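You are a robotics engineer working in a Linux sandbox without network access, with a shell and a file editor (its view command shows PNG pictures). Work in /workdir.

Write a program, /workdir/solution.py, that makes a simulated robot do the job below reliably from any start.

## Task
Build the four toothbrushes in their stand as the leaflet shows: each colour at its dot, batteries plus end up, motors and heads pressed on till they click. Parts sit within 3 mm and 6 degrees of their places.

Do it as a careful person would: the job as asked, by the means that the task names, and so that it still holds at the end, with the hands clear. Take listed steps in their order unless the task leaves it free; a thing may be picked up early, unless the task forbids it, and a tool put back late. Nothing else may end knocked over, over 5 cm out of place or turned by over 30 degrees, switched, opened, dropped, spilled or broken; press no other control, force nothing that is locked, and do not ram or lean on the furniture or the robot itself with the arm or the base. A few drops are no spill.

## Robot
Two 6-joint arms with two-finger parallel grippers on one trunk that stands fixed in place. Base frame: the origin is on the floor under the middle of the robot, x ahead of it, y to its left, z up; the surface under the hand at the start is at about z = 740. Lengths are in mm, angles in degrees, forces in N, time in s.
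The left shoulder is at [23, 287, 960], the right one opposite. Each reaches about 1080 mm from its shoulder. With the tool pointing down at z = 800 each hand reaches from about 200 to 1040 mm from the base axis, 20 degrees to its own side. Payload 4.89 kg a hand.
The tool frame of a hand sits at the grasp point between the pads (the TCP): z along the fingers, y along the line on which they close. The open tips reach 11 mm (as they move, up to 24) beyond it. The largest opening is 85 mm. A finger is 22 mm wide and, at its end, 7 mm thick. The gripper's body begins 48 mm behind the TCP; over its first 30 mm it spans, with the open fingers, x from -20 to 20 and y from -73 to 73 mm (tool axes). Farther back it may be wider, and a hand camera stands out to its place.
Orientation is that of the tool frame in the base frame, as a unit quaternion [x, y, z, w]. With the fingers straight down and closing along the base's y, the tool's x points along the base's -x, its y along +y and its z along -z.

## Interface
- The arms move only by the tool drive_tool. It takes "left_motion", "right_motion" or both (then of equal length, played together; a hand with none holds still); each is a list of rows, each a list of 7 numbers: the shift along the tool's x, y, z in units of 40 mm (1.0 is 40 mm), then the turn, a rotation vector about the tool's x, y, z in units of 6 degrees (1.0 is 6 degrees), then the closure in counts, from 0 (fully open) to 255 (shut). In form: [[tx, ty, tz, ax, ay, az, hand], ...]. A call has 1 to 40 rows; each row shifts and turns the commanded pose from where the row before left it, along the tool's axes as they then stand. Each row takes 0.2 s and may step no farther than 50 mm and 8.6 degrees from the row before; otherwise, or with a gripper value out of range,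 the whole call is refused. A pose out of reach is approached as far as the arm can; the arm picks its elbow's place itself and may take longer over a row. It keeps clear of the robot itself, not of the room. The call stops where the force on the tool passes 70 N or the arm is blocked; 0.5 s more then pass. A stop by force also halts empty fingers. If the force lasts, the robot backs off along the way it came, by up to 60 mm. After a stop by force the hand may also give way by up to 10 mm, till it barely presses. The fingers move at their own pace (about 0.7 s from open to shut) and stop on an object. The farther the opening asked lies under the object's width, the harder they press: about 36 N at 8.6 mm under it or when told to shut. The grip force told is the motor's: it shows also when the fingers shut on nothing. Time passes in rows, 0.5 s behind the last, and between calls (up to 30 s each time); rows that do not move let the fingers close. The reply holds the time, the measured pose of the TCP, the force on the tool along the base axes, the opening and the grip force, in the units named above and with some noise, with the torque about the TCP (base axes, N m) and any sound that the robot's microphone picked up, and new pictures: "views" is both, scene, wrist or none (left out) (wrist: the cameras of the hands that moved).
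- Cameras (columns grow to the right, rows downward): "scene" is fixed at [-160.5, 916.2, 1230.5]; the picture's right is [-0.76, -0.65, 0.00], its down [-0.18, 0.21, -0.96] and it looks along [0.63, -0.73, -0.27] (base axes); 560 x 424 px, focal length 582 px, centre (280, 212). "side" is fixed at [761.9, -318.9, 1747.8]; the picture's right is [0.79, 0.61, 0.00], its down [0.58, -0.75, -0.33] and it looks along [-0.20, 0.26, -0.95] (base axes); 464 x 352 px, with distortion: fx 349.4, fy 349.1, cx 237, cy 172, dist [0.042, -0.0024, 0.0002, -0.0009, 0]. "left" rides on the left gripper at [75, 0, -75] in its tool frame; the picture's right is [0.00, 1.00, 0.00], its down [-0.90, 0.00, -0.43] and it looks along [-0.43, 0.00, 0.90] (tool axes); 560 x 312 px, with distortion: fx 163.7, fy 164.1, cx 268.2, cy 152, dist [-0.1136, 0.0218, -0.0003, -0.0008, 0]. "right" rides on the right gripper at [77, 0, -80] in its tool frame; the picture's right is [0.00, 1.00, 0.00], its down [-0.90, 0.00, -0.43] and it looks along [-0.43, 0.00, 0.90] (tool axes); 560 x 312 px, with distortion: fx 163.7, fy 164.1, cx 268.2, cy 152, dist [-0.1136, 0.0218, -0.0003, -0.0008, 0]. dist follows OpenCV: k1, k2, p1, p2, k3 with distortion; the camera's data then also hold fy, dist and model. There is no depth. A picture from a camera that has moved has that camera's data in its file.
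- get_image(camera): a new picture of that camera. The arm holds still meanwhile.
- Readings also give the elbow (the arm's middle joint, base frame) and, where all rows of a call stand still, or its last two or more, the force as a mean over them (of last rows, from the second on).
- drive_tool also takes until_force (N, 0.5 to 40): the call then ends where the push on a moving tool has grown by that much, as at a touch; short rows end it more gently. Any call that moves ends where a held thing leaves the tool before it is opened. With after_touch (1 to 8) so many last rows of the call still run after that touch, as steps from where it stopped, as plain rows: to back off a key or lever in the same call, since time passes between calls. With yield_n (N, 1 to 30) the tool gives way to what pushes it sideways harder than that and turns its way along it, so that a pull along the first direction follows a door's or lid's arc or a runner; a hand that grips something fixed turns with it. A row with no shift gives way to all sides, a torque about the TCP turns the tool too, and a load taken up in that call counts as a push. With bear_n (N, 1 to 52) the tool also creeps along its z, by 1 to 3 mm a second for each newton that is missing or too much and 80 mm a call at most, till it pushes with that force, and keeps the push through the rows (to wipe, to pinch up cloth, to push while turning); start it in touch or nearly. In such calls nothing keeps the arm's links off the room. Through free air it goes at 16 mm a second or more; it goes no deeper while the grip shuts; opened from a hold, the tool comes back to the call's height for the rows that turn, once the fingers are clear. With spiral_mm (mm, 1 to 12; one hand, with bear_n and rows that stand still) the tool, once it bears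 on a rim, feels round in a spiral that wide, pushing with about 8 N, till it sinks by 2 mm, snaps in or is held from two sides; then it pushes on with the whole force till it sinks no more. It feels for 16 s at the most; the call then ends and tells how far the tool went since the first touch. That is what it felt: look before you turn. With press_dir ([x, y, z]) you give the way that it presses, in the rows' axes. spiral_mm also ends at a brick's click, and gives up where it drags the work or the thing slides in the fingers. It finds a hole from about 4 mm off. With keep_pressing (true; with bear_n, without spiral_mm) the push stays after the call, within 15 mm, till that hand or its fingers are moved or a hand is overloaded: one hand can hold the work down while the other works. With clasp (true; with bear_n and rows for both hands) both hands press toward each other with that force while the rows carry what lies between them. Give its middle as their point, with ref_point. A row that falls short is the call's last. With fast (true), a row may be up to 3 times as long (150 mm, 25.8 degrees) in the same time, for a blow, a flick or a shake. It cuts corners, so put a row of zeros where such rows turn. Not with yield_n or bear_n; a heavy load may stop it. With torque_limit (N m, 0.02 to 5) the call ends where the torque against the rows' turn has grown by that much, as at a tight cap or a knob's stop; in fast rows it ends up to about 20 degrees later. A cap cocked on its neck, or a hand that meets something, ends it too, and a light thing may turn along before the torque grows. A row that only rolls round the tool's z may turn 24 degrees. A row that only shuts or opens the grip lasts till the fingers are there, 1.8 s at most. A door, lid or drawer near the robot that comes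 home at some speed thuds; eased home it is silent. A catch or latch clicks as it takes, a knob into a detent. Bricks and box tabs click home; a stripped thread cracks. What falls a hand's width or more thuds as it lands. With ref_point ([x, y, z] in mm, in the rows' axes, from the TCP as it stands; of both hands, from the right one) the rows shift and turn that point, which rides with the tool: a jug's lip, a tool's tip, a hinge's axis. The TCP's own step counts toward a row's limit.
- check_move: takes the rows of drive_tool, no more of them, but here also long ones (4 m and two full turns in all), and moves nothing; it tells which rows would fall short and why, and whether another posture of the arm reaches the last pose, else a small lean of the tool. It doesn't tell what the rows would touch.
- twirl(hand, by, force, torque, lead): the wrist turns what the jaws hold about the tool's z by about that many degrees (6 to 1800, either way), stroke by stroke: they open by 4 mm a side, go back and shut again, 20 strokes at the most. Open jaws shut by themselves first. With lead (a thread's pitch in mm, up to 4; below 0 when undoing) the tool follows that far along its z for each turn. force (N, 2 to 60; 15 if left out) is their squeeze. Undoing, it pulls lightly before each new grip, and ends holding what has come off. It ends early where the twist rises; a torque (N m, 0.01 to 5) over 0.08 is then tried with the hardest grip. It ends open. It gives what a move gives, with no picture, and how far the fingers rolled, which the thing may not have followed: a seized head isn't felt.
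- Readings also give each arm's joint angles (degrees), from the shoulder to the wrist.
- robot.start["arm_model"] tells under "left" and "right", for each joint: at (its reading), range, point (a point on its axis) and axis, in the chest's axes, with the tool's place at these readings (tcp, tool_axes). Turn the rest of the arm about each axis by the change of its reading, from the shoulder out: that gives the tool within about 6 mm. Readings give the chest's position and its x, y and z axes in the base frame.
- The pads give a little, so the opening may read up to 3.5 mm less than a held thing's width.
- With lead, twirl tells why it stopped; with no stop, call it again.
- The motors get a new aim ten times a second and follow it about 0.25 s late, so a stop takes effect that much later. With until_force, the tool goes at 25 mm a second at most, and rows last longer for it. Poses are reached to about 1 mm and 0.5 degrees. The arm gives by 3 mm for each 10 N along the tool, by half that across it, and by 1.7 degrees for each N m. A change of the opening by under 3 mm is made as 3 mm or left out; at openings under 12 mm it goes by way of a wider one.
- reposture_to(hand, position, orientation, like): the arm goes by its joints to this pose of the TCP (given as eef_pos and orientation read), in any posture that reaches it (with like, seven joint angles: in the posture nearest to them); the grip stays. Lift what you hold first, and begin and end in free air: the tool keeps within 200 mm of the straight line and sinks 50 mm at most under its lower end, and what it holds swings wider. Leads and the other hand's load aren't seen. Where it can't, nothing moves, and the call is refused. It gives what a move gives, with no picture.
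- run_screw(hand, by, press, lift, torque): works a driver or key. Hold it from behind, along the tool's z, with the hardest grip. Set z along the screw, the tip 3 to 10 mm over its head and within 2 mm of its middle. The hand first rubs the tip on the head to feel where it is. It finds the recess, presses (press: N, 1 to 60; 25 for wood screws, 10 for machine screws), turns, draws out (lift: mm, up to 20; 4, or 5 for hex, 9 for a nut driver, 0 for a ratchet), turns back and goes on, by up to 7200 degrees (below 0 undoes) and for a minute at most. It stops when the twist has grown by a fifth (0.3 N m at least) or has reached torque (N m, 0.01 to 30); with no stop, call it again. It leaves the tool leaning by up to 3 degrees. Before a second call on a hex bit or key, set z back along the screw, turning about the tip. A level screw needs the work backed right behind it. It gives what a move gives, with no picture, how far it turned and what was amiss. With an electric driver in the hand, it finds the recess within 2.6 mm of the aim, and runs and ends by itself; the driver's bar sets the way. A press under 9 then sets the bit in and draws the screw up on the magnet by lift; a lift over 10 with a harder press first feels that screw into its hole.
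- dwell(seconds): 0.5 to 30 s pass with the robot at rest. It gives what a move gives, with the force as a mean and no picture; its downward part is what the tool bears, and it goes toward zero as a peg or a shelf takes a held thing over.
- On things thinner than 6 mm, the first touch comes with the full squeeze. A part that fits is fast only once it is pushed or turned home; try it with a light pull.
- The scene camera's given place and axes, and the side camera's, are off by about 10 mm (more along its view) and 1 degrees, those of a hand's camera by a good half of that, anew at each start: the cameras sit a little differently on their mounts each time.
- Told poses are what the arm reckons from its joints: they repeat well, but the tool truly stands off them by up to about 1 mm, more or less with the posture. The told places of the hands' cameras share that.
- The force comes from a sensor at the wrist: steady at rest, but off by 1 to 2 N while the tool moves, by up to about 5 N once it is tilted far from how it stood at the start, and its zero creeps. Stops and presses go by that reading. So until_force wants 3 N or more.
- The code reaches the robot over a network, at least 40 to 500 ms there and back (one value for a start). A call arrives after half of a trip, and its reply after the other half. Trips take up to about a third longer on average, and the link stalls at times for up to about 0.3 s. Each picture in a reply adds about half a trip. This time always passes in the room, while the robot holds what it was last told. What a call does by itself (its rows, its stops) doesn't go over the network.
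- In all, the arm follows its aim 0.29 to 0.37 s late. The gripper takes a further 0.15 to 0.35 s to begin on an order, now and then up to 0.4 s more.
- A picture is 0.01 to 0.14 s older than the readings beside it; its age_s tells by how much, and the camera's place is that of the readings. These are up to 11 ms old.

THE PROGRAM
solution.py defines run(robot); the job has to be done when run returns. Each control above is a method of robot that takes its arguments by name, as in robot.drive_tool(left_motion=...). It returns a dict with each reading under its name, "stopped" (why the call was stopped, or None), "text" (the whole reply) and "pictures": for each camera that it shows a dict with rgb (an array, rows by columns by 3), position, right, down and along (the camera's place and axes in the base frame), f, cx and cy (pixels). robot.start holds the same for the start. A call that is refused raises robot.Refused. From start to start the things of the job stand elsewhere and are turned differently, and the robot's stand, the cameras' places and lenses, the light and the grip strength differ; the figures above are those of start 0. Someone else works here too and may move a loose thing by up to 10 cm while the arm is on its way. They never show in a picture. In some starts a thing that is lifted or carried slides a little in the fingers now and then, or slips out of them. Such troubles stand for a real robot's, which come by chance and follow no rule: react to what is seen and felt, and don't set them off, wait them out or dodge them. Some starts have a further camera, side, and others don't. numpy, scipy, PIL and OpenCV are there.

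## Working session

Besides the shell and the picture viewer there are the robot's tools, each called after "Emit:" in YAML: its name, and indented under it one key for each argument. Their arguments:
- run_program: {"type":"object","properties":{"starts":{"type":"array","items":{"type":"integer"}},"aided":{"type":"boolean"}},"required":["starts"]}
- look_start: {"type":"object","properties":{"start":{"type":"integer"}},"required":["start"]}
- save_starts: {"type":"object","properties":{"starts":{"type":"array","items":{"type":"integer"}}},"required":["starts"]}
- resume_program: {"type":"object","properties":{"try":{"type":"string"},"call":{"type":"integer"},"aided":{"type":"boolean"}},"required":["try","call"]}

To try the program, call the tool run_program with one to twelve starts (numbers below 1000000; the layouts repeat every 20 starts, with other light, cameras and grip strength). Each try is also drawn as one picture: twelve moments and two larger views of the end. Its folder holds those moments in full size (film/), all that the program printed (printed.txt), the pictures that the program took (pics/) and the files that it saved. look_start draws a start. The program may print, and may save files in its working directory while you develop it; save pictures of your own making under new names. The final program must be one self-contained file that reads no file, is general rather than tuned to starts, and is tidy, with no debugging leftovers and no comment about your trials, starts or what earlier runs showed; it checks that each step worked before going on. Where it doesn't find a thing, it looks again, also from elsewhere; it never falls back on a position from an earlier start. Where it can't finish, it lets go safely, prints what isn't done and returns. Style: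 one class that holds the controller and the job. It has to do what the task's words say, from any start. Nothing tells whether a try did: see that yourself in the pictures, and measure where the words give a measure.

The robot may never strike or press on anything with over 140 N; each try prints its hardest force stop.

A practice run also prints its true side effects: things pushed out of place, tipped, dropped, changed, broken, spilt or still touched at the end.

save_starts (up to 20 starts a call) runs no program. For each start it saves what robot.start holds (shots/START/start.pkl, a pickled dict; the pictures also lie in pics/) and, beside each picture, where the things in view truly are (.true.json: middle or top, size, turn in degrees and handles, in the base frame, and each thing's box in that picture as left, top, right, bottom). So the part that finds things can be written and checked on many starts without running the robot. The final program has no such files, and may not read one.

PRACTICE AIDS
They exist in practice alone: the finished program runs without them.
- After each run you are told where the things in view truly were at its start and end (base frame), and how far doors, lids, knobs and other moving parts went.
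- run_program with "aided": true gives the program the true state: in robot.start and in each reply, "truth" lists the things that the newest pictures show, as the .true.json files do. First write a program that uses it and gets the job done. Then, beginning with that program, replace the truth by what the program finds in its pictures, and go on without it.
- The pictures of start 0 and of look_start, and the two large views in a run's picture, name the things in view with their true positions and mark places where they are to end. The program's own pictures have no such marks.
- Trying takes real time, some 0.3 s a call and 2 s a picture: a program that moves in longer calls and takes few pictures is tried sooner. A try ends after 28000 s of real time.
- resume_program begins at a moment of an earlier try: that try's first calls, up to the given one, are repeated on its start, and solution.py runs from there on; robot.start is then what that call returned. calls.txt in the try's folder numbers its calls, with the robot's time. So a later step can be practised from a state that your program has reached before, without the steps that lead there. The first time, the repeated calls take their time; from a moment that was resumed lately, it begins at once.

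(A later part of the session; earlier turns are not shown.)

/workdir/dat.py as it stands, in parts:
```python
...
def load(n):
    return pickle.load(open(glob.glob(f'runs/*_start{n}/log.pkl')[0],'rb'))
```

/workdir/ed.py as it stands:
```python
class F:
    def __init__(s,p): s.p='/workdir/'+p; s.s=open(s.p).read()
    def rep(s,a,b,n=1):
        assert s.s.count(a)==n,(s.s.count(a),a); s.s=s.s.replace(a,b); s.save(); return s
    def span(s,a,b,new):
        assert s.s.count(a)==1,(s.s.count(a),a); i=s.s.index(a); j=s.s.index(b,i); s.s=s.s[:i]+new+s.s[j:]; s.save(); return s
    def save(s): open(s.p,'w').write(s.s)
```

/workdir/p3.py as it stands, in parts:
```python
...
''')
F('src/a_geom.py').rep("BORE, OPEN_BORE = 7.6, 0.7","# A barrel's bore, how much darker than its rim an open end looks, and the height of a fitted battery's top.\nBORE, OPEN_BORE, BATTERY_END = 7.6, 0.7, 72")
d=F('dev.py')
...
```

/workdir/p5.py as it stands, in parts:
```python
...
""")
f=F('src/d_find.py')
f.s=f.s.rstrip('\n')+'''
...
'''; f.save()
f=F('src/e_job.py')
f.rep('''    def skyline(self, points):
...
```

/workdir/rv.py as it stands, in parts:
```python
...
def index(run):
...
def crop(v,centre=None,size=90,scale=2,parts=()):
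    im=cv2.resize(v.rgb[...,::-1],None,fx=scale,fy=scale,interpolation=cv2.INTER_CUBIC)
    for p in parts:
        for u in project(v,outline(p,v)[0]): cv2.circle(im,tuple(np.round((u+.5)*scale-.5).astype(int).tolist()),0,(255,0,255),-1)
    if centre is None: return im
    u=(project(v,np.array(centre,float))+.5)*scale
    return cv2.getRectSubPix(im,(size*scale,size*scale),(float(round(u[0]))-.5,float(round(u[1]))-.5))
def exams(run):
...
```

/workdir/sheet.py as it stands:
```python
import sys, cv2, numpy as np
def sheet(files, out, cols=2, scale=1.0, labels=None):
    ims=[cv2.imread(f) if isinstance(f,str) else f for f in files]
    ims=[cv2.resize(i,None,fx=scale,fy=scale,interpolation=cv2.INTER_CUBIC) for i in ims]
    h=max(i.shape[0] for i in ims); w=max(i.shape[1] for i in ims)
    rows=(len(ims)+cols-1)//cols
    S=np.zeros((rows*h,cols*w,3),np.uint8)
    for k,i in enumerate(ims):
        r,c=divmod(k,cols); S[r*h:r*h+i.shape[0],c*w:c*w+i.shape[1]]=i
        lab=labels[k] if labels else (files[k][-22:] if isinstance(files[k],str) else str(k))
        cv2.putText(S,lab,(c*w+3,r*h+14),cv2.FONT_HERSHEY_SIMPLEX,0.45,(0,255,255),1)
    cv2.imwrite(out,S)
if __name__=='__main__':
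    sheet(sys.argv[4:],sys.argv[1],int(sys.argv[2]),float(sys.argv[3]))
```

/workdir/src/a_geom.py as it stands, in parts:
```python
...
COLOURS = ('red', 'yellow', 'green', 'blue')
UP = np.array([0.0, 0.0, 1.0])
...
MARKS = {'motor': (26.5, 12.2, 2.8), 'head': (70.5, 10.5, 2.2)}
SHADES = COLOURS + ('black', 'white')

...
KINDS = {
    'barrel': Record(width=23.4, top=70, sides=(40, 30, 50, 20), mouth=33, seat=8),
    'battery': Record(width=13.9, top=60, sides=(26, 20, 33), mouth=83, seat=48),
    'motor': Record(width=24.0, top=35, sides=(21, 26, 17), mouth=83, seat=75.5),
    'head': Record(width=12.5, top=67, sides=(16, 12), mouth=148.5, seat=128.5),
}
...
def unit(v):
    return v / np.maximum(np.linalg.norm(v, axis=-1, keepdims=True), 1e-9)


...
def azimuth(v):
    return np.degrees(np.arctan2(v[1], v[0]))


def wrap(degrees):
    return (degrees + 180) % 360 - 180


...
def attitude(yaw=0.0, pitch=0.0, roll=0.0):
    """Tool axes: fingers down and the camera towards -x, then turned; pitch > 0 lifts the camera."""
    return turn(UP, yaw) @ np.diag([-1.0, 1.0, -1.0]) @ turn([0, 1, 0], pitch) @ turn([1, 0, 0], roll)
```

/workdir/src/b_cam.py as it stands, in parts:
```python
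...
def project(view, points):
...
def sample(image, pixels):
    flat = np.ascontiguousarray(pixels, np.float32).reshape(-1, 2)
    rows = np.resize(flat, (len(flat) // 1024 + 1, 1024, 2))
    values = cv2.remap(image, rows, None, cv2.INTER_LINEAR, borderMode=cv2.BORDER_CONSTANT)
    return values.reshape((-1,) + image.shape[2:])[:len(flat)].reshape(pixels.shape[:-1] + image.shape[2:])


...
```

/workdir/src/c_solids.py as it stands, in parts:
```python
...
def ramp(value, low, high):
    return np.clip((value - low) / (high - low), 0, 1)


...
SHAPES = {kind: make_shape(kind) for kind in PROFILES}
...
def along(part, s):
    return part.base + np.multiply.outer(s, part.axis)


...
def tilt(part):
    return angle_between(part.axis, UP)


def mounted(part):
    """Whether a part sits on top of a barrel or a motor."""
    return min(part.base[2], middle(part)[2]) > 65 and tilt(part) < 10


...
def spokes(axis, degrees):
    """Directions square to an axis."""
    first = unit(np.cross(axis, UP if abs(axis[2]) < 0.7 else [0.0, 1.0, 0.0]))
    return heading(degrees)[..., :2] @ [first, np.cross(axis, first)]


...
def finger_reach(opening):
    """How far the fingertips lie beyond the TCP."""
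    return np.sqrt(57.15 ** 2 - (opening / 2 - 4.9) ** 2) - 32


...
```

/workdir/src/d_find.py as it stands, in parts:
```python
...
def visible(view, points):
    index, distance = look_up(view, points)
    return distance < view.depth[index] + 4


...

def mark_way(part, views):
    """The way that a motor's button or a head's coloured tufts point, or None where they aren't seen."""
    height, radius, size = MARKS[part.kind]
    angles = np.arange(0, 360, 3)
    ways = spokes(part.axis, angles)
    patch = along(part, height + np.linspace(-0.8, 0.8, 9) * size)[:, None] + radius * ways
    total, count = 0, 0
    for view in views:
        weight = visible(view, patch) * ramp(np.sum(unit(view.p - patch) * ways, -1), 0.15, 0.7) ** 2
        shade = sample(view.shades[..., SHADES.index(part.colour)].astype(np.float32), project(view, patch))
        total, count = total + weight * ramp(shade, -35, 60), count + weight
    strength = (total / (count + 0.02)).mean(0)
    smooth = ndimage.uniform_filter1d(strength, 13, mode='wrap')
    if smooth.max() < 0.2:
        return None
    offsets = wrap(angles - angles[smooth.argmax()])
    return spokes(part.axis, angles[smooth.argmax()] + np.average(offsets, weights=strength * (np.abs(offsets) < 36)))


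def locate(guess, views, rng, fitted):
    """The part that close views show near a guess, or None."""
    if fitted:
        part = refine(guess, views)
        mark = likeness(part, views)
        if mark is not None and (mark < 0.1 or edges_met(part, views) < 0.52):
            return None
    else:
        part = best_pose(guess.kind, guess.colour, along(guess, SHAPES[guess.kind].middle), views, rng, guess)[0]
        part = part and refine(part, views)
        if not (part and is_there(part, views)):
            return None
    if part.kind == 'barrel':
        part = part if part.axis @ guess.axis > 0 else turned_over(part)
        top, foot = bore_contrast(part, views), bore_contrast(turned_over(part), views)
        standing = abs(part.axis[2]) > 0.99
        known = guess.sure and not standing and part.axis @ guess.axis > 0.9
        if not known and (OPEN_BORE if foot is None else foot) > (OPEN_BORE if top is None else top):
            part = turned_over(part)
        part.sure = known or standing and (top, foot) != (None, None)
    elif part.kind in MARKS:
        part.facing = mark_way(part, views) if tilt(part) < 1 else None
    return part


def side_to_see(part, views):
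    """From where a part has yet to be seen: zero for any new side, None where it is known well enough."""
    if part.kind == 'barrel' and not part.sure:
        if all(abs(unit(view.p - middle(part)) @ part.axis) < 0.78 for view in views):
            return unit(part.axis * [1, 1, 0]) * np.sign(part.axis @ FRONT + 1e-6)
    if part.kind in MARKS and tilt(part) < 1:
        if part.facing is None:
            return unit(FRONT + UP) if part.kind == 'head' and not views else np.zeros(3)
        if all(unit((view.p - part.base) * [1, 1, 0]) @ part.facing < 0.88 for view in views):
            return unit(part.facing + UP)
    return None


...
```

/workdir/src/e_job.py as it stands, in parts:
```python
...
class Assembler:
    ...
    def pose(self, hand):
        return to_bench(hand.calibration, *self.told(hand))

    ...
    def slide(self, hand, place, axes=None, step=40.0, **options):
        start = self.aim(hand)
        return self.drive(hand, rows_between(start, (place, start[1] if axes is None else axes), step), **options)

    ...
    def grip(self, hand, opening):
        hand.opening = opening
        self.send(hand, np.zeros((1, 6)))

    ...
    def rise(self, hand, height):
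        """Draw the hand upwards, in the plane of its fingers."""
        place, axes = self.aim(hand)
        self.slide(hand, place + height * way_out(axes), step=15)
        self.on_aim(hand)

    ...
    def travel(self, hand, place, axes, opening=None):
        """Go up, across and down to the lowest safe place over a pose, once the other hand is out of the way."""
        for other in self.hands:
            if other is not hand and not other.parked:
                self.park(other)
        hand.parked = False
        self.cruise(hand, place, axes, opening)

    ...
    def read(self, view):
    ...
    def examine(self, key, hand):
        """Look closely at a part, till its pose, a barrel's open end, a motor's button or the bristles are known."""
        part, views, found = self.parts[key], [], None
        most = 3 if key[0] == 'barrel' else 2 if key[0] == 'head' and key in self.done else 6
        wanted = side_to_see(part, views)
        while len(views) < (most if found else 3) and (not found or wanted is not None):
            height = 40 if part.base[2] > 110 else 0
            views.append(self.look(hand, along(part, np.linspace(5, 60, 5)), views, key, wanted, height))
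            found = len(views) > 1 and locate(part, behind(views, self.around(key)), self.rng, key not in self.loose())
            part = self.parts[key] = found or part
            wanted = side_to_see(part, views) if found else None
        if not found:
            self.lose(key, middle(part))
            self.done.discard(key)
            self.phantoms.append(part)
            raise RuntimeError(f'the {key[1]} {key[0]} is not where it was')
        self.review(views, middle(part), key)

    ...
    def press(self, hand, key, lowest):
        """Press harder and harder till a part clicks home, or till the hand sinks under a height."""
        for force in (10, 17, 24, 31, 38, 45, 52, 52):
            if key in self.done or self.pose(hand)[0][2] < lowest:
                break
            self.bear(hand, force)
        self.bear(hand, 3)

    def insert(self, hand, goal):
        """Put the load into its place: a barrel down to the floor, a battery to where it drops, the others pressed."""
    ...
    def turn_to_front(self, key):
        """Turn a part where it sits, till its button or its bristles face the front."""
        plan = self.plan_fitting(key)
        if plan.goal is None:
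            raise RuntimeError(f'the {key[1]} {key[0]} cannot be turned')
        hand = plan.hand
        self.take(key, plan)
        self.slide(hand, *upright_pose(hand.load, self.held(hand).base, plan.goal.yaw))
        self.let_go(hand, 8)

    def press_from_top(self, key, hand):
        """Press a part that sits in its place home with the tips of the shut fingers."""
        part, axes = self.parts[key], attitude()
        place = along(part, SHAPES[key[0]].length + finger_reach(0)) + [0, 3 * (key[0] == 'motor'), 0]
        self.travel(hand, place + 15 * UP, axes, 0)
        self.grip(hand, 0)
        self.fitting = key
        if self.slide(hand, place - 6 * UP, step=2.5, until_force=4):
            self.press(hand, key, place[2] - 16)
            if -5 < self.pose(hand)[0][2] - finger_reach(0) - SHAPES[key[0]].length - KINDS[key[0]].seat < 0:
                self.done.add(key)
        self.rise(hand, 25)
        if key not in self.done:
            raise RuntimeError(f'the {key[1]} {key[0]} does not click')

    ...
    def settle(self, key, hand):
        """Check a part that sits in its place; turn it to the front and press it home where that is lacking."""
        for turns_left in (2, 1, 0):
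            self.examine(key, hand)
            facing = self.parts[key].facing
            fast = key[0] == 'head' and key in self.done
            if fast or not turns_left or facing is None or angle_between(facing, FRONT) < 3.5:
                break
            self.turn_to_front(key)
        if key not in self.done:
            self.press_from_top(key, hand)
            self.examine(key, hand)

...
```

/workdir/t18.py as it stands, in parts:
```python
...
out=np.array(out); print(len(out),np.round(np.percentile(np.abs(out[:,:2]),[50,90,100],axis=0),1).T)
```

```bash
cd /workdir && cat > p6.py <<'E'
from ed import F
f=F('src/d_find.py')
f.span("def mark_way(part, views):","def locate(guess",'''def mark_strength(part, ways, views):
    """How much of a motor's button or of a head's coloured tufts the views show in each of these directions."""
    height, radius, size = MARKS[part.kind]
    patch = along(part, height + np.linspace(-0.8, 0.8, 9) * size)[:, None] + radius * ways
    total, count = 0, 0
    for view in views:
        weight = visible(view, patch) * ramp(np.sum(unit(view.p - patch) * ways, -1), 0.15, 0.7) ** 2
        shade = sample(view.shades[..., SHADES.index(part.colour)].astype(np.float32), project(view, patch))
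        total, count = total + weight * ramp(shade, -35, 60), count + weight
    return (total / (count + 0.02)).mean(0)


def bristle_edges(part, ways, view):
    """How well the outline of a head's bristles shows, if they point in each of these directions."""
    height, radius, back, front = BRISTLES
    centre, ways = along(part, height), ways[:, None]
    sight = unit(view.p - centre)
    outward = spokes(sight, np.arange(0, 360, 15))
    lean = np.sum(outward * ways, -1, keepdims=True)
    ends = centre + np.where(lean > 0, front, back) * ways + radius * unit(outward - lean * ways)
    sides = unit(np.cross(ways, sight)) * np.repeat([-1, 1], 4)[:, None]
    flanks = centre + np.tile(np.linspace(back + 1, front - 1, 4), 2)[:, None] * ways + radius * sides
    points, normals = np.hstack([ends, flanks]), np.hstack([outward + 0 * ways, sides])
    steps = np.multiply.outer([-1.2, -0.4, 0.4, 1.2], normals)
    profile = sample(view.rgb.astype(np.float32), project(view, points + steps))
    return (ramp(np.linalg.norm(profile[2:] - profile[:-2], axis=-1).max(0), 4, 30) * visible(view, points)).mean(1)


def can_face(part):
    """Whether a part stands so that it can be turned to face the front. A head on its shaft cannot."""
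    return part.kind in MARKS and tilt(part) < 1 and not (part.kind == 'head' and mounted(part))


def facing_of(part, views):
    """The way that a motor's button or a head's bristles point, or None where that is in doubt."""
    angles = np.arange(0, 360, 3)
    ways = spokes(part.axis, angles)
    strength = mark_strength(part, ways, views)
    if part.kind == 'head':
        rough = np.mean([bristle_edges(part, ways, view) for view in views], 0)
        rough = ndimage.gaussian_filter1d(rough, 2, mode='wrap')
    else:
        rough = ndimage.uniform_filter1d(strength, 13, mode='wrap')
    offsets = wrap(angles - angles[rough.argmax()])
    if rough.max() < (rough[np.abs(offsets) > 45].max() + 0.07 if part.kind == 'head' else 0.2):
        return None
    weights = (strength + 1e-3) * (np.abs(offsets) < 36)
    return spokes(part.axis, angles[rough.argmax()] + np.average(offsets, weights=weights))


''')
f.rep("""    elif part.kind in MARKS:
        part.facing = mark_way(part, views) if tilt(part) < 1 else None
""","""    part.facing = facing_of(part, views) if can_face(part) else None
""")
f.rep("    if part.kind in MARKS and tilt(part) < 1:\n        if part.facing is None","    if can_face(part):\n        if part.facing is None")
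f=F('src/a_geom.py')
f.rep("SHADES = COLOURS","# A head's disc and bristles make one cylinder: the height of its axis, its radius, its back and its front.\nBRISTLES = (69, 6.3, -3, 10.5)\nSHADES = COLOURS")
f=F('src/e_job.py')
f.rep("most = 3 if key[0] == 'barrel' else 2 if key[0] == 'head' and key in self.done else 6","most = 3 if key[0] == 'barrel' else 6")
f.rep("""            fast = key[0] == 'head' and key in self.done
            if fast or not turns_left or""","""            if not turns_left or""")
f.rep('"""Turn a part where it sits, till its button or its bristles face the front."""','"""Turn a motor where it sits, till its button faces the front."""')
f.rep("raise RuntimeError(f'the {key[1]} {key[0]} cannot be turned')","raise RuntimeError(f'the {key[1]} motor cannot be turned')")
f.rep('"""Check a part that sits in its place; turn it to the front and press it home where that is lacking."""','"""Check a part that sits in its place; turn a motor to the front, and press home what has not clicked."""')
E
python3 p6.py; python3 - <<'E'
import sys; sys.path.insert(0,'/workdir')
from rv import *
H=pickle.load(open('heads.pkl','rb')); out=[]
for o in H:
    if o.where=='top': continue
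    for k in (2,9):
        f=facing_of(o.part,o.views[:k]); e=999 if f is None else wrap(azimuth(f)-o.true); out.append(abs(e))
        if abs(e)>3.5: print(o.tag,k,o.part.colour,round(e,1))
print(np.percentile(out,[50,90]))
E
sed -n '/^\[6[4-9][0-9] /,/^\[72/p' runs/017_start416/log.txt | grep -v "steer\|locate\|last look\|off aim" | sed 's/ t[0-9]* r[0-9]*\]/]/' | cut -c1-125 | sed -n '/head.yellow/,$p' | head -48
```

```text
217/735 2 blue 999
217/735 9 blue 999
316/736 2 yellow 999
316/736 9 yellow 999
316/782 2 blue 3.5
316/782 9 blue 3.5
414/675 2 yellow -6.0
418/679 2 red 4.0
418/679 9 red 4.0
[0.95194686 2.82827976]
[643]  FAULT lift head/yellow (-108.9,-164.3,23.2)
[645]   grip 0 F(0.0,-0.7,0.0) w13.2 foot(-109.09,-164.34,22.90) t0.0
[653]   guarded True F(-0.1,0.5,1.4) w13.2 foot(-0.34,30.49,155.90) t0.4
[654]   slide_of 21.0  | true d(-1.2,-0.7,-22.8) t1 yaw-87.0
[654]   entered F(-0.1,0.5,1.4) w13.2 foot(-0.22,30.57,134.90) t0.4
[654]  FAULT weak head/yellow
[655]   bear 8  F(1.0,0.7,6.7) w13.2 foot(-0.62,30.20,134.70) t0.4
[656]   bear 3  F(1.1,0.0,4.0) w13.2 foot(-0.67,30.22,134.80) t0.1
[657]   grip 20 F(0.4,0.3,-0.4) w20.4 tcp(-0.5,30.2,222.1)
[672]  examined head/yellow right [661, 663, 666, 668, 670, 672] hea:y m(-0.1,30.5,173.6) t0.0  | true d(-1.7,0.1,-2.8) t1 ya
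[672]   press_from_top head/yellow
[674]   grip 0 F(0.8,0.2,0.5) w0.0 tcp(-0.4,30.5,251.4)
[675]   guarded False F(-0.1,0.3,2.9) w0.0 tcp(0.2,30.7,232.2)
[676]  SETBACK the yellow head does not click
[676] == advance head/green
[680]  LOSE head/red (-53.7,-179.5,6.9) review
[680]  pick_out [('head/red', 'hea:r m(-52.1,-178.5,6.5) t89.4 a-105')]
[680]  examined head/green right [678, 680] hea:g m(-108.4,-264.2,37.7) t0.0 f-179.7  | true d(-2.1,-0.9,0.1) t0 yaw-90.0
[680]  plan right m-0.9 slant0 roll-0 down0 open20 gap3.3 {'yaw': 0.0, 'cost': 0.0}
[682]   guarded False F(0.6,-0.1,-0.1) w19.9 tcp(-109.3,-263.5,111.4)
[684]   guarded False F(0.1,0.5,0.5) w19.9 tcp(-108.4,-263.2,67.5)
[685]   grip 0 F(0.5,0.4,0.6) w12.4 tcp(-108.4,-263.2,67.6)
[686]  FAULT lift head/green (-108.7,-263.0,11.3)
[688]   grip 0 F(0.7,-0.4,0.1) w12.8 foot(-108.46,-262.86,10.50) t0.2
[696]   guarded True F(0.9,0.1,1.5) w12.8 foot(0.62,-29.68,150.90) t0.1
[697]   slide_of 11.0  | true d(-1.5,-0.7,-9.8) t2 yaw-89.0
[697]   entered F(0.9,0.1,1.5) w12.8 foot(0.64,-29.68,139.90) t0.1
[698]   bear 10  F(0.9,0.4,6.0) w12.8 foot(0.60,-29.72,136.30) t0.3
[699]   bear 17  F(0.1,0.6,15.7) w12.8 foot(1.57,-29.62,132.20) t0.6
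[700]   !! snap None
[700]   bear 24  F(-0.2,-0.5,19.2) w12.8 foot(1.12,-28.81,127.30) t0.6
[701]   bear 3  F(1.0,0.2,4.1) w12.8 foot(0.30,-28.76,127.50) t0.3
[702]   grip 20 F(0.7,0.3,0.0) w20.8 tcp(0.4,-29.5,205.0)
[707]  examined head/green right [705, 707] hea:g m(0.1,-29.7,166.8) t0.0 f175.9  | true d(-2.0,-0.7,-1.0) t1 yaw-90.0
[707] == advance head/blue
[711]  examined head/blue right [709, 711] hea:b m(-108.4,-214.3,37.7) t0.0 f-179.3  | true d(-2.0,-0.9,0.1) t0 yaw-90.0
[711]  plan right m-0.0 slant0 roll0 down0 open28 gap43.4 {'yaw': 0.0, 'cost': 0.0}
[713]   guarded False F(1.3,-0.3,1.4) w28.8 tcp(-107.4,-215.4,110.9)
[715]   guarded False F(0.7,0.8,1.4) w28.8 tcp(-109.0,-214.0,66.6)
[716]   grip 0 F(0.9,0.7,1.4) w12.4 tcp(-108.9,-214.1,66.7)
[717]  FAULT lift head/blue (-108.6,-213.9,12.5)
[719]   grip 0 F(0.4,0.1,-0.2) w12.8 foot(-108.58,-213.85,12.80) t0.1
```

```bash
cd /workdir && python3 - <<'E'
from ed import F
f=F('src/e_job.py')
f.span("        part, axes = self.parts[key], attitude()\n        place = along","        self.rise(hand, 25)\n        if key not in self.done",'''        reach = SHAPES[key[0]].length + finger_reach(0)
        place, home = along(self.parts[key], reach) + [0, 3 * (key[0] == 'motor'), 0], KINDS[key[0]].seat + reach
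        self.travel(hand, place + 15 * UP, attitude(), 0)
        self.grip(hand, 0)
        self.fitting = key
        if self.slide(hand, np.r_[place[:2], home - 7], step=2.5, until_force=4):
            self.press(hand, key, home - 6)
            if home - 5 < self.pose(hand)[0][2] < home:
                self.done.add(key)
''')
import re,glob
n=0
for fn in sorted(glob.glob('runs/01[4-7]*/log.txt')):
    L=open(fn).read().splitlines()
    for i,l in enumerate(L):
        m=re.search(r'examined (\w+)/(\w+) .*? t([\d.]+).*true d\((\S+)\) t(\d+)',l)
        if m and sum(x*x for x in eval(m[4]))<100:
            n+=1
            if abs(float(m[3])-float(m[5]))>12: print(fn[5:17],l[:125])
print(n)
E
```

```text
017_start415 [94 t201 r212]  examined barrel/blue left [92, 94] bar:b m(-35.1,180.0,37.5) t180.0 a75  | true d(-0.3,-0.2,-1.2) t0 yaw165.0
1060
```

```bash
cd /workdir && grep "barrel/blue\|FAULT" runs/017_start415/log.txt | grep -v advance | sed 's/ t[0-9]* r[0-9]*\]/]/' | cut -c1-140 | head -12; grep "^\[9[0-4] " runs/017_start415/log.txt | grep locate | cut -c1-140; cat > t15.py <<'E'
from rv import *
run=sys.argv[1]; s=float(sys.argv[2]); n0=[int(x) for x in sys.argv[3:]]
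ims=[];tags=[]
for e in exams(run):
    if e.ns[-1] in n0:
        for n in e.ns[:5]:
            v=view(run,n); ims.append(crop(v,along(e.part,s),73,3,[])); tags.append(f'{n} az{azimuth(v.p-e.part.base):.0f}')
sheet(ims,'tmp.png',5,1.0,tags)
E
python3 t15.py 017_start415 20 94
```

```text
[63]    barrel/blue bar:b m(-35.0,180.4,37.5) t0.0
[94]  examined barrel/blue left [92, 94] bar:b m(-35.1,180.0,37.5) t180.0 a75  | true d(-0.3,-0.2,-1.2) t0 yaw165.0
[102]  FAULT travel barrel/blue (-136.2,75.0,140.4)
[105]  LOSE barrel/blue (-109.3,88.8,118.1) unload
[111]  pick_out [('barrel/blue', 'bar:b m(-134.4,80.4,12.8) t91.9 a-158')]
[180]  FAULT lift barrel/yellow (104.3,280.1,8.0)
[194]  LOSE barrel/blue (-133.1,78.5,12.2) review
[194]  pick_out [('barrel/blue', 'None')]
[214]  pick_out [('barrel/blue', 'bar:b m(-134.7,80.2,12.6) t91.4 a-158')]
[218]  LOSE barrel/blue (-134.7,80.2,12.6) review
[218]  pick_out [('barrel/blue', 'None')]
[244]  pick_out [('barrel/blue', 'bar:b m(-134.6,80.2,12.2) t90.9 a-158')]
[90 t192 r205]   locate True d(0.2,0.2,0.0) met0.93 like0.96 (np.float64(1.5175015524920692), None)
[94 t201 r212]   locate True d(-0.3,-0.4,0.0) met0.87 like0.93 (None, np.float64(0.6059374809265137))
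```

View /workdir/tmp.png

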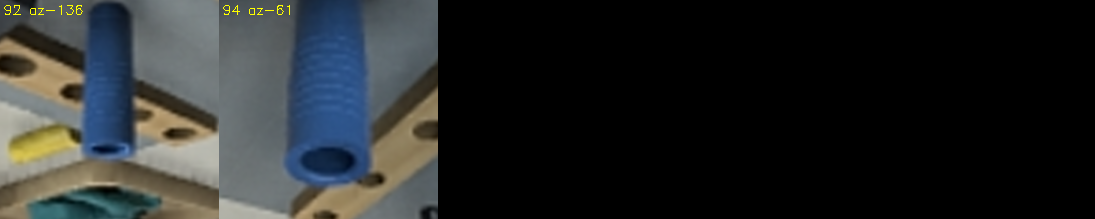

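```bash
cd /workdir && ls && ls runs | tail -30 && wc -l src/*.py && grep -n "OPEN_BORE\|bore_contrast" src/*.py
```

```text
a.txt
b.txt
base.py
both.sh
build.py
cal1.py
cals.pkl
cam.py
dat.py
dev.py
ed.py
exp1.py
exp2.py
exp3.py
exp4.py
exp5.py
exp6.py
exp7.py
exp8.py
exp9.py
fix0.pkl
heads.pkl
lint.py
m2.py
m3.py
meas.py
mkheads.py
mkheld.py
o1.txt
o2.txt
o_100.txt
o_105.txt
o_110.txt
o_115.txt
offl.py
p1.py
p2.py
p3.py
p4.py
p5.py
p6.py
pics
runs
rv.py
sheet.py
shots
solution.py
src
st.py
start0
t1.py
t10.py
t11.py
t12.py
t13.py
t14.py
t15.py
t16.py
t17.py
t18.py
t2.py
t3.py
t4.py
t5.py
t6.py
t7.py
t7_0.pkl
t7_1.pkl
t8.py
t9.py
t_arm.py
t_cal.py
t_col.py
t_dbg.py
t_dim.py
t_find.py
t_find2.py
t_fine.py
t_fine2.py
t_leaf.py
t_list.py
t_look.py
t_mos.py
t_plan.py
tmp.png
v
011_start119
012_start0
013_start200
013_start201
013_start206
013_start210
014_start202
014_start203
014_start207
014_start208
014_start209
014_start212
014_start217
014_start220
015_start304
015_start305
015_start311
015_start313
016_start314
016_start315
016_start316
016_start318
017_start400
017_start407
017_start413
017_start414
017_start415
017_start416
017_start418
017_start419
  158 src/a_geom.py
  112 src/b_cam.py
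  280 src/c_solids.py
  484 src/d_find.py
  760 src/e_job.py
 1794 total
src/a_geom.py:59:BORE, OPEN_BORE, BATTERY_END = 7.6, 0.7, 72
src/d_find.py:372:def bore_contrast(part, views):
src/d_find.py:450:        top, foot = bore_contrast(part, views), bore_contrast(turned_over(part), views)
src/d_find.py:453:        if not known and (OPEN_BORE if foot is None else foot) > (OPEN_BORE if top is None else top):
```

```bash
cd /workdir && cat src/a_geom.py && sed -n 330,484p src/d_find.py
```

```text
"""Build four toothbrushes in their stand: barrels, batteries, motors, heads.

Lengths are in mm and angles in degrees. Everything is reckoned in the bench frame: its origin lies
on the board under the middle of the stand's row of holes, x points away from the dots, z is up.
"""
from collections import Counter
from functools import lru_cache
from itertools import product
from types import SimpleNamespace as Record

import cv2
import numpy as np
from scipy import ndimage
from scipy.optimize import least_squares, linear_sum_assignment
from scipy.spatial.distance import cdist
from scipy.spatial.transform import Rotation

cv2.setNumThreads(1)

HANDS = ('left', 'right')
COLOURS = ('red', 'yellow', 'green', 'blue')
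UP = np.array([0.0, 0.0, 1.0])

# The fixtures, as boxes: x from, x to, y from, y to, top.
TABLE_IN_BASE = 740.0
TABLE = (-250, 600, -615, 615, -12)
BOARD = (-198, 102, -350, 350, 0)
STAND = (-48, 32, -125, 125, 33)
RACKS = ((11, 43, -331, -148, 14), (6, 48, 144, 336, 14), (-124, -92, 149, 331, 14))
TRAY = (146, 430, 345, 625, 48)
FIXTURES = (TABLE, BOARD, STAND, TRAY) + RACKS
HOLES = np.array([[0.0, y, 8.0] for y in (90, 30, -30, -90)])
DOTS = HOLES + [-32, 0, 25.6]
DOT_RADIUS = 6.8
# Every hole of the stand and the racks: x, y, floor, radius.
WELLS = ([(*hole, 12.6) for hole in HOLES] + [(27, -165 - 50 * k, 6, 7.7) for k in range(4)]
         + [(27, 165 + 50 * k, 4, 12.8) for k in range(4)] + [(-108, 165 + 50 * k, 4, 7.9) for k in range(4)])

# The leaflet leans back on its easel. Its two dark pictures are given across and up the sheet.
LEAFLET_WIDTH, LEAFLET_HEIGHT, LEAFLET_LEAN = 420, 297, 28
LEAFLET_PRINTS = (((-58.5, 48), (-192.5, 48), (-192.5, 92), (-58.5, 92)),
                  ((86, 50), (86, 36), (-29, 18), (-40, 32), (-40, 49), (70, 67)))

# The parts, turned about their axes: height, radius and the surface from there to the next point.
PROFILES = {
    'barrel': ((0, 0, 'plain'), (0, 7.6, 'paint'), (0, 11.85, 'paint'), (75, 11.85, 'paint'), (75, 7.6, 'plain'),
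               (75, 0, '')),
    'battery': ((0, 0, 'paint'), (0, 7, 'paint'), (33, 7, 'metal'), (49, 7, 'metal'), (49, 0, '')),
    'motor': ((0, 0, 'plain'), (0, 7, 'white'), (8, 7, 'plain'), (8, 11.8, 'paint'), (17.5, 11.8, 'white'),
              (32, 11.8, 'white'), (42, 10, 'white'), (53, 7.4, 'plain'), (53, 1.7, 'metal'), (73, 1.7, 'plain'),
              (73, 0, '')),
    'head': ((0, 0, 'plain'), (0, 6.2, 'paint'), (17, 6.1, 'paint'), (38, 3.2, 'paint'), (62, 2.9, 'tuft'),
             (63, 6.5, 'tuft'), (75.5, 6.5, 'tuft'), (75.5, 0, '')),
}
# Circles that show as edges: height, radius.
RIMS = {'barrel': ((0.6, 11.7), (74.4, 11.9)), 'battery': ((0.3, 6.9), (33, 7), (48.4, 6.6)),
        'motor': ((0, 6.5), (7.9, 11.8), (17.6, 11.6), (52.4, 7)), 'head': ((-0.4, 6.2),)}
# A barrel's bore, how much darker than its rim an open end looks, and the height of a fitted battery's top.
BORE, OPEN_BORE, BATTERY_END = 7.6, 0.7, 72
# The coloured marks that show a part's front, the button and the middle tufts: height, distance from the axis, radius.
MARKS = {'motor': (26.5, 12.2, 2.8), 'head': (70.5, 10.5, 2.2)}
# A head's disc and bristles make one cylinder: the height of its axis, its radius, its back and its front.
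BRISTLES = (69, 6.3, -3, 10.5)
SHADES = COLOURS + ('black', 'white')

# The steps in their order. top: the TCP's height on a standing part; sides: where a lying one may be taken;
# mouth: the height at which a part's foot enters its place; seat: the height of its foot when it is home.
KINDS = {
    'barrel': Record(width=23.4, top=70, sides=(40, 30, 50, 20), mouth=33, seat=8),
    'battery': Record(width=13.9, top=60, sides=(26, 20, 33), mouth=83, seat=48),
    'motor': Record(width=24.0, top=35, sides=(21, 26, 17), mouth=83, seat=75.5),
    'head': Record(width=12.5, top=67, sides=(16, 12), mouth=148.5, seat=128.5),
}
FRONT = np.array([-1.0, 0.0, 0.0])
OPENINGS = ((0, 4.9, 18.3, 31.3, 45.2, 58.3, 72.5, 85.3), (255, 240, 200, 160, 120, 80, 40, 0))
CAMERA = np.array([76.0, 0.0, -77.0])
FAR = np.array([0.0, 0.0, -999.0])
FLOOR, APPROACH = 85, 45
AREA = (-260, 260, -560, 560)
SEARCH_ORDER = ('barrel', 'head', 'motor', 'battery')
# Angles between the fingers and a part's axis in which it can be stood up, or else laid down elsewhere.
ERECTING, LAYING = (40, 52, 65), (90, 70, 110, 135)
NO_PLAN = Record(merit=-12, goal=None)
# How many moves one part may take before it is given up.
PATIENCE = 22

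# Places for the left hand; the right one's are their mirror images. In the base frame: parking and first looks.
PARKING = (400, 520, 1060)
LOOKOUTS = ((560, 190, 1020), (620, 0, 1020), (480, 60, 1060), (620, -120, 1040))
# Looks at the dots: yaw, pitch, roll, distance. Looks over the table: the camera's x and y, yaw.
DOT_LOOKS = ((0, 0, 0, 175), (0, 20, 0, 190), (0, -30, 0, 165), (-85, 0, 0, 175), (0, 0, -25, 175), (85, 0, 0, 175))
SURVEY = ((-60, 100, 80), (-40, 270, 80), (30, 400, 0), (60, 220, 0), (60, 40, 0), (-170, 60, 0), (-170, 230, 0),
          (-170, 400, 0))


# ---------------------------------------------------------------- geometry

def unit(v):
    return v / np.maximum(np.linalg.norm(v, axis=-1, keepdims=True), 1e-9)


def turn(axis, degrees):
    return Rotation.from_rotvec(np.radians(degrees) * np.asarray(axis, float)).as_matrix()


def heading(degrees):
    a = np.radians(degrees)
    return np.stack([np.cos(a), np.sin(a), np.zeros_like(a)], -1)


def azimuth(v):
    return np.degrees(np.arctan2(v[1], v[0]))


def wrap(degrees):
    return (degrees + 180) % 360 - 180


def angle_between(a, b):
    return np.degrees(np.arccos(np.clip(np.dot(a, b), -1, 1)))


def swing(start, end, share=1.0):
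    """The shortest turn, or a share of it, that takes one direction to another."""
    return turn(unit(np.cross(start, end)), share * angle_between(start, end))


def tool_axes(fingers, across):
    return np.column_stack([np.cross(across, fingers), across, fingers])


def turn_between(start, end):
    """The turn from one set of axes to another, as a rotation vector in the first."""
    return np.degrees(Rotation.from_matrix(start.T @ end).as_rotvec())


def rows_between(start, end, step):
    """Poses on the straight way from one pose to another, a row apart."""
    rotation = turn_between(start[1], end[1])
    count = int(np.ceil(max(np.linalg.norm(end[0] - start[0]) / step, np.linalg.norm(rotation) / 8.3, 1)))
    return [(start[0] + t * (end[0] - start[0]), start[1] @ turn(rotation, t)) for t in np.arange(1, count + 1) / count]


def to_bench(calibration, place, axes):
    back = turn(UP, -calibration[9])
    return back @ (place - calibration[6:9]), back @ axes


def to_base(calibration, place, axes):
    forth = turn(UP, calibration[9])
    return forth @ place + calibration[6:9], forth @ axes


def attitude(yaw=0.0, pitch=0.0, roll=0.0):
    """Tool axes: fingers down and the camera towards -x, then turned; pitch > 0 lifts the camera."""
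    return turn(UP, yaw) @ np.diag([-1.0, 1.0, -1.0]) @ turn([0, 1, 0], pitch) @ turn([1, 0, 0], roll)




def find_part(kind, colour, views, area, leaflet, rng):
    """The best match for a part in an area, or None; views have to hide the parts that are known."""
    found = []
    for spot in spots(colour, views, area, leaflet)[:6]:
        part, mark = best_pose(kind, colour, spot, views, rng)
        if part:
            near = sorted(views, key=lambda view: np.linalg.norm(view.p - middle(part)))[:7]
            part = refine(part, near)
            if is_there(part, near):
                found.append((mark + edges_met(part, near), part))
    return max(found, key=lambda result: result[0])[1] if found else None


def find_mounted(kind, colour, seat, views):
    """A motor or a head that has fallen into its place, or None."""
    part = refine(make_part(kind, colour, seat + (8 if kind == 'head' else 1.5) * UP, UP), views)
    return part if mounted(part) and (likeness(part, views) or 0) > 0.35 and edges_met(part, views) > 0.58 else None


def edges_met(part, views):
    return fit_edges(part, views, spans=(1.5,))[1]


def is_there(part, views):
    """Whether views show a loose part that rests on the ground in this pose."""
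    mark, met = likeness(part, views), edges_met(part, views)
    least = -0.25 if part.kind == 'battery' and (tilt(part) > 45 or met > 0.75) else 0.1
    resting = abs(height_over_ground(part.kind, part.base[None], part.axis[None])[0]) < 3.5
    return resting and mark is not None and mark > least and met > 0.58


def turned_over(part):
    return make_part(part.kind, part.colour, along(part, SHAPES[part.kind].length), -part.axis)


def brightness(view, points):
    """The median brightness at points, as the logarithm of its ratio to the board's."""
    return np.median(sample(view.level.astype(np.float32), project(view, points)), axis=-1) / 50


def bore_contrast(part, views):
    """How much darker the middle of a barrel's top end is than its rim; None where no view faces that end."""
    end, steps, weights = along(part, SHAPES['barrel'].length), [], []
    for view in views:
        sight = unit(view.p - end)
        across = unit(np.cross(part.axis, sight))
        ring = np.array([turn(part.axis, angle + side) @ across for side in (0, 180) for angle in range(-30, 31, 10)])
        rim, bore = end + (BORE + 1.5) * ring, end + np.vstack([2 * ring, 4.5 * ring])
        if sight @ part.axis > 0.35 and visible(view, np.vstack([rim, bore])).mean() > 0.8:
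            steps.append(brightness(view, rim.reshape(2, -1, 3)).min() - brightness(view, bore))
            weights.append((sight @ part.axis) ** 6)
    return np.average(steps, weights=weights) if steps else None


def mark_strength(part, ways, views):
    """How much of a motor's button or of a head's coloured tufts the views show in each of these directions."""
    height, radius, size = MARKS[part.kind]
    patch = along(part, height + np.linspace(-0.8, 0.8, 9) * size)[:, None] + radius * ways
    total, count = 0, 0
    for view in views:
        weight = visible(view, patch) * ramp(np.sum(unit(view.p - patch) * ways, -1), 0.15, 0.7) ** 2
        shade = sample(view.shades[..., SHADES.index(part.colour)].astype(np.float32), project(view, patch))
        total, count = total + weight * ramp(shade, -35, 60), count + weight
    return (total / (count + 0.02)).mean(0)


def bristle_edges(part, ways, view):
    """How well the outline of a head's bristles shows, if they point in each of these directions."""
    height, radius, back, front = BRISTLES
    centre, ways = along(part, height), ways[:, None]
    sight = unit(view.p - centre)
    outward = spokes(sight, np.arange(0, 360, 15))
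    lean = np.sum(outward * ways, -1, keepdims=True)
    ends = centre + np.where(lean > 0, front, back) * ways + radius * unit(outward - lean * ways)
    sides = unit(np.cross(ways, sight)) * np.repeat([-1, 1], 4)[:, None]
    flanks = centre + np.tile(np.linspace(back + 1, front - 1, 4), 2)[:, None] * ways + radius * sides
    points, normals = np.hstack([ends, flanks]), np.hstack([outward + 0 * ways, sides])
    steps = np.multiply.outer([-1.2, -0.4, 0.4, 1.2], normals)
    profile = sample(view.rgb.astype(np.float32), project(view, points + steps))
    return (ramp(np.linalg.norm(profile[2:] - profile[:-2], axis=-1).max(0), 4, 30) * visible(view, points)).mean(1)


def can_face(part):
    """Whether a part stands so that it can be turned to face the front. A head on its shaft cannot."""
    return part.kind in MARKS and tilt(part) < 1 and not (part.kind == 'head' and mounted(part))


def facing_of(part, views):
    """The way that a motor's button or a head's bristles point, or None where that is in doubt."""
    angles = np.arange(0, 360, 3)
    ways = spokes(part.axis, angles)
    strength = mark_strength(part, ways, views)
    if part.kind == 'head':
        rough = np.mean([bristle_edges(part, ways, view) for view in views], 0)
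        rough = ndimage.gaussian_filter1d(rough, 2, mode='wrap')
    else:
        rough = ndimage.uniform_filter1d(strength, 13, mode='wrap')
    offsets = wrap(angles - angles[rough.argmax()])
    if rough.max() < (rough[np.abs(offsets) > 45].max() + 0.07 if part.kind == 'head' else 0.2):
        return None
    weights = (strength + 1e-3) * (np.abs(offsets) < 36)
    return spokes(part.axis, angles[rough.argmax()] + np.average(offsets, weights=weights))


def locate(guess, views, rng, fitted):
    """The part that close views show near a guess, or None."""
    if fitted:
        part = refine(guess, views)
        mark = likeness(part, views)
        if mark is not None and (mark < 0.1 or edges_met(part, views) < 0.52):
            return None
    else:
        part = best_pose(guess.kind, guess.colour, along(guess, SHAPES[guess.kind].middle), views, rng, guess)[0]
        part = part and refine(part, views)
        if not (part and is_there(part, views)):
            return None
    if part.kind == 'barrel':
        part = part if part.axis @ guess.axis > 0 else turned_over(part)
        top, foot = bore_contrast(part, views), bore_contrast(turned_over(part), views)
        standing = abs(part.axis[2]) > 0.99
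        known = guess.sure and not standing and part.axis @ guess.axis > 0.9
        if not known and (OPEN_BORE if foot is None else foot) > (OPEN_BORE if top is None else top):
            part = turned_over(part)
        part.sure = known or standing and (top, foot) != (None, None)
    part.facing = facing_of(part, views) if can_face(part) else None
    return part


def side_to_see(part, views):
    """From where a part has yet to be seen: zero for any new side, None where it is known well enough."""
    if part.kind == 'barrel' and not part.sure:
        if all(abs(unit(view.p - middle(part)) @ part.axis) < 0.78 for view in views):
            return unit(part.axis * [1, 1, 0]) * np.sign(part.axis @ FRONT + 1e-6)
    if can_face(part):
        if part.facing is None:
            return unit(FRONT + UP) if part.kind == 'head' and not views else np.zeros(3)
        if all(unit((view.p - part.base) * [1, 1, 0]) @ part.facing < 0.88 for view in views):
            return unit(part.facing + UP)
    return None


def has_moved(part, views):
    fitted, met = fit_edges(part, views, (2, 2, 0.5), (1, 1, 1))
    return met < 0.5 or np.linalg.norm(middle(fitted) - middle(part)) > 2.5


def slide_of(part, view):
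    """How far a held head lies beyond its pose, along its axis, going by where its colour ends."""
    s = np.arange(30, -40, -0.5)
    side = unit(np.cross(part.axis, view.p - part.base))
    strip = along(part, s)[:, None] + 5 * np.cross(side, part.axis) + np.outer([-1, 0, 1], side)
    shade = sample(view.shades[..., SHADES.index(part.colour)].astype(np.float32), project(view, strip)).mean(1)
    return -s[np.cumsum(np.clip(shade, -30, 30)).argmax()]
```

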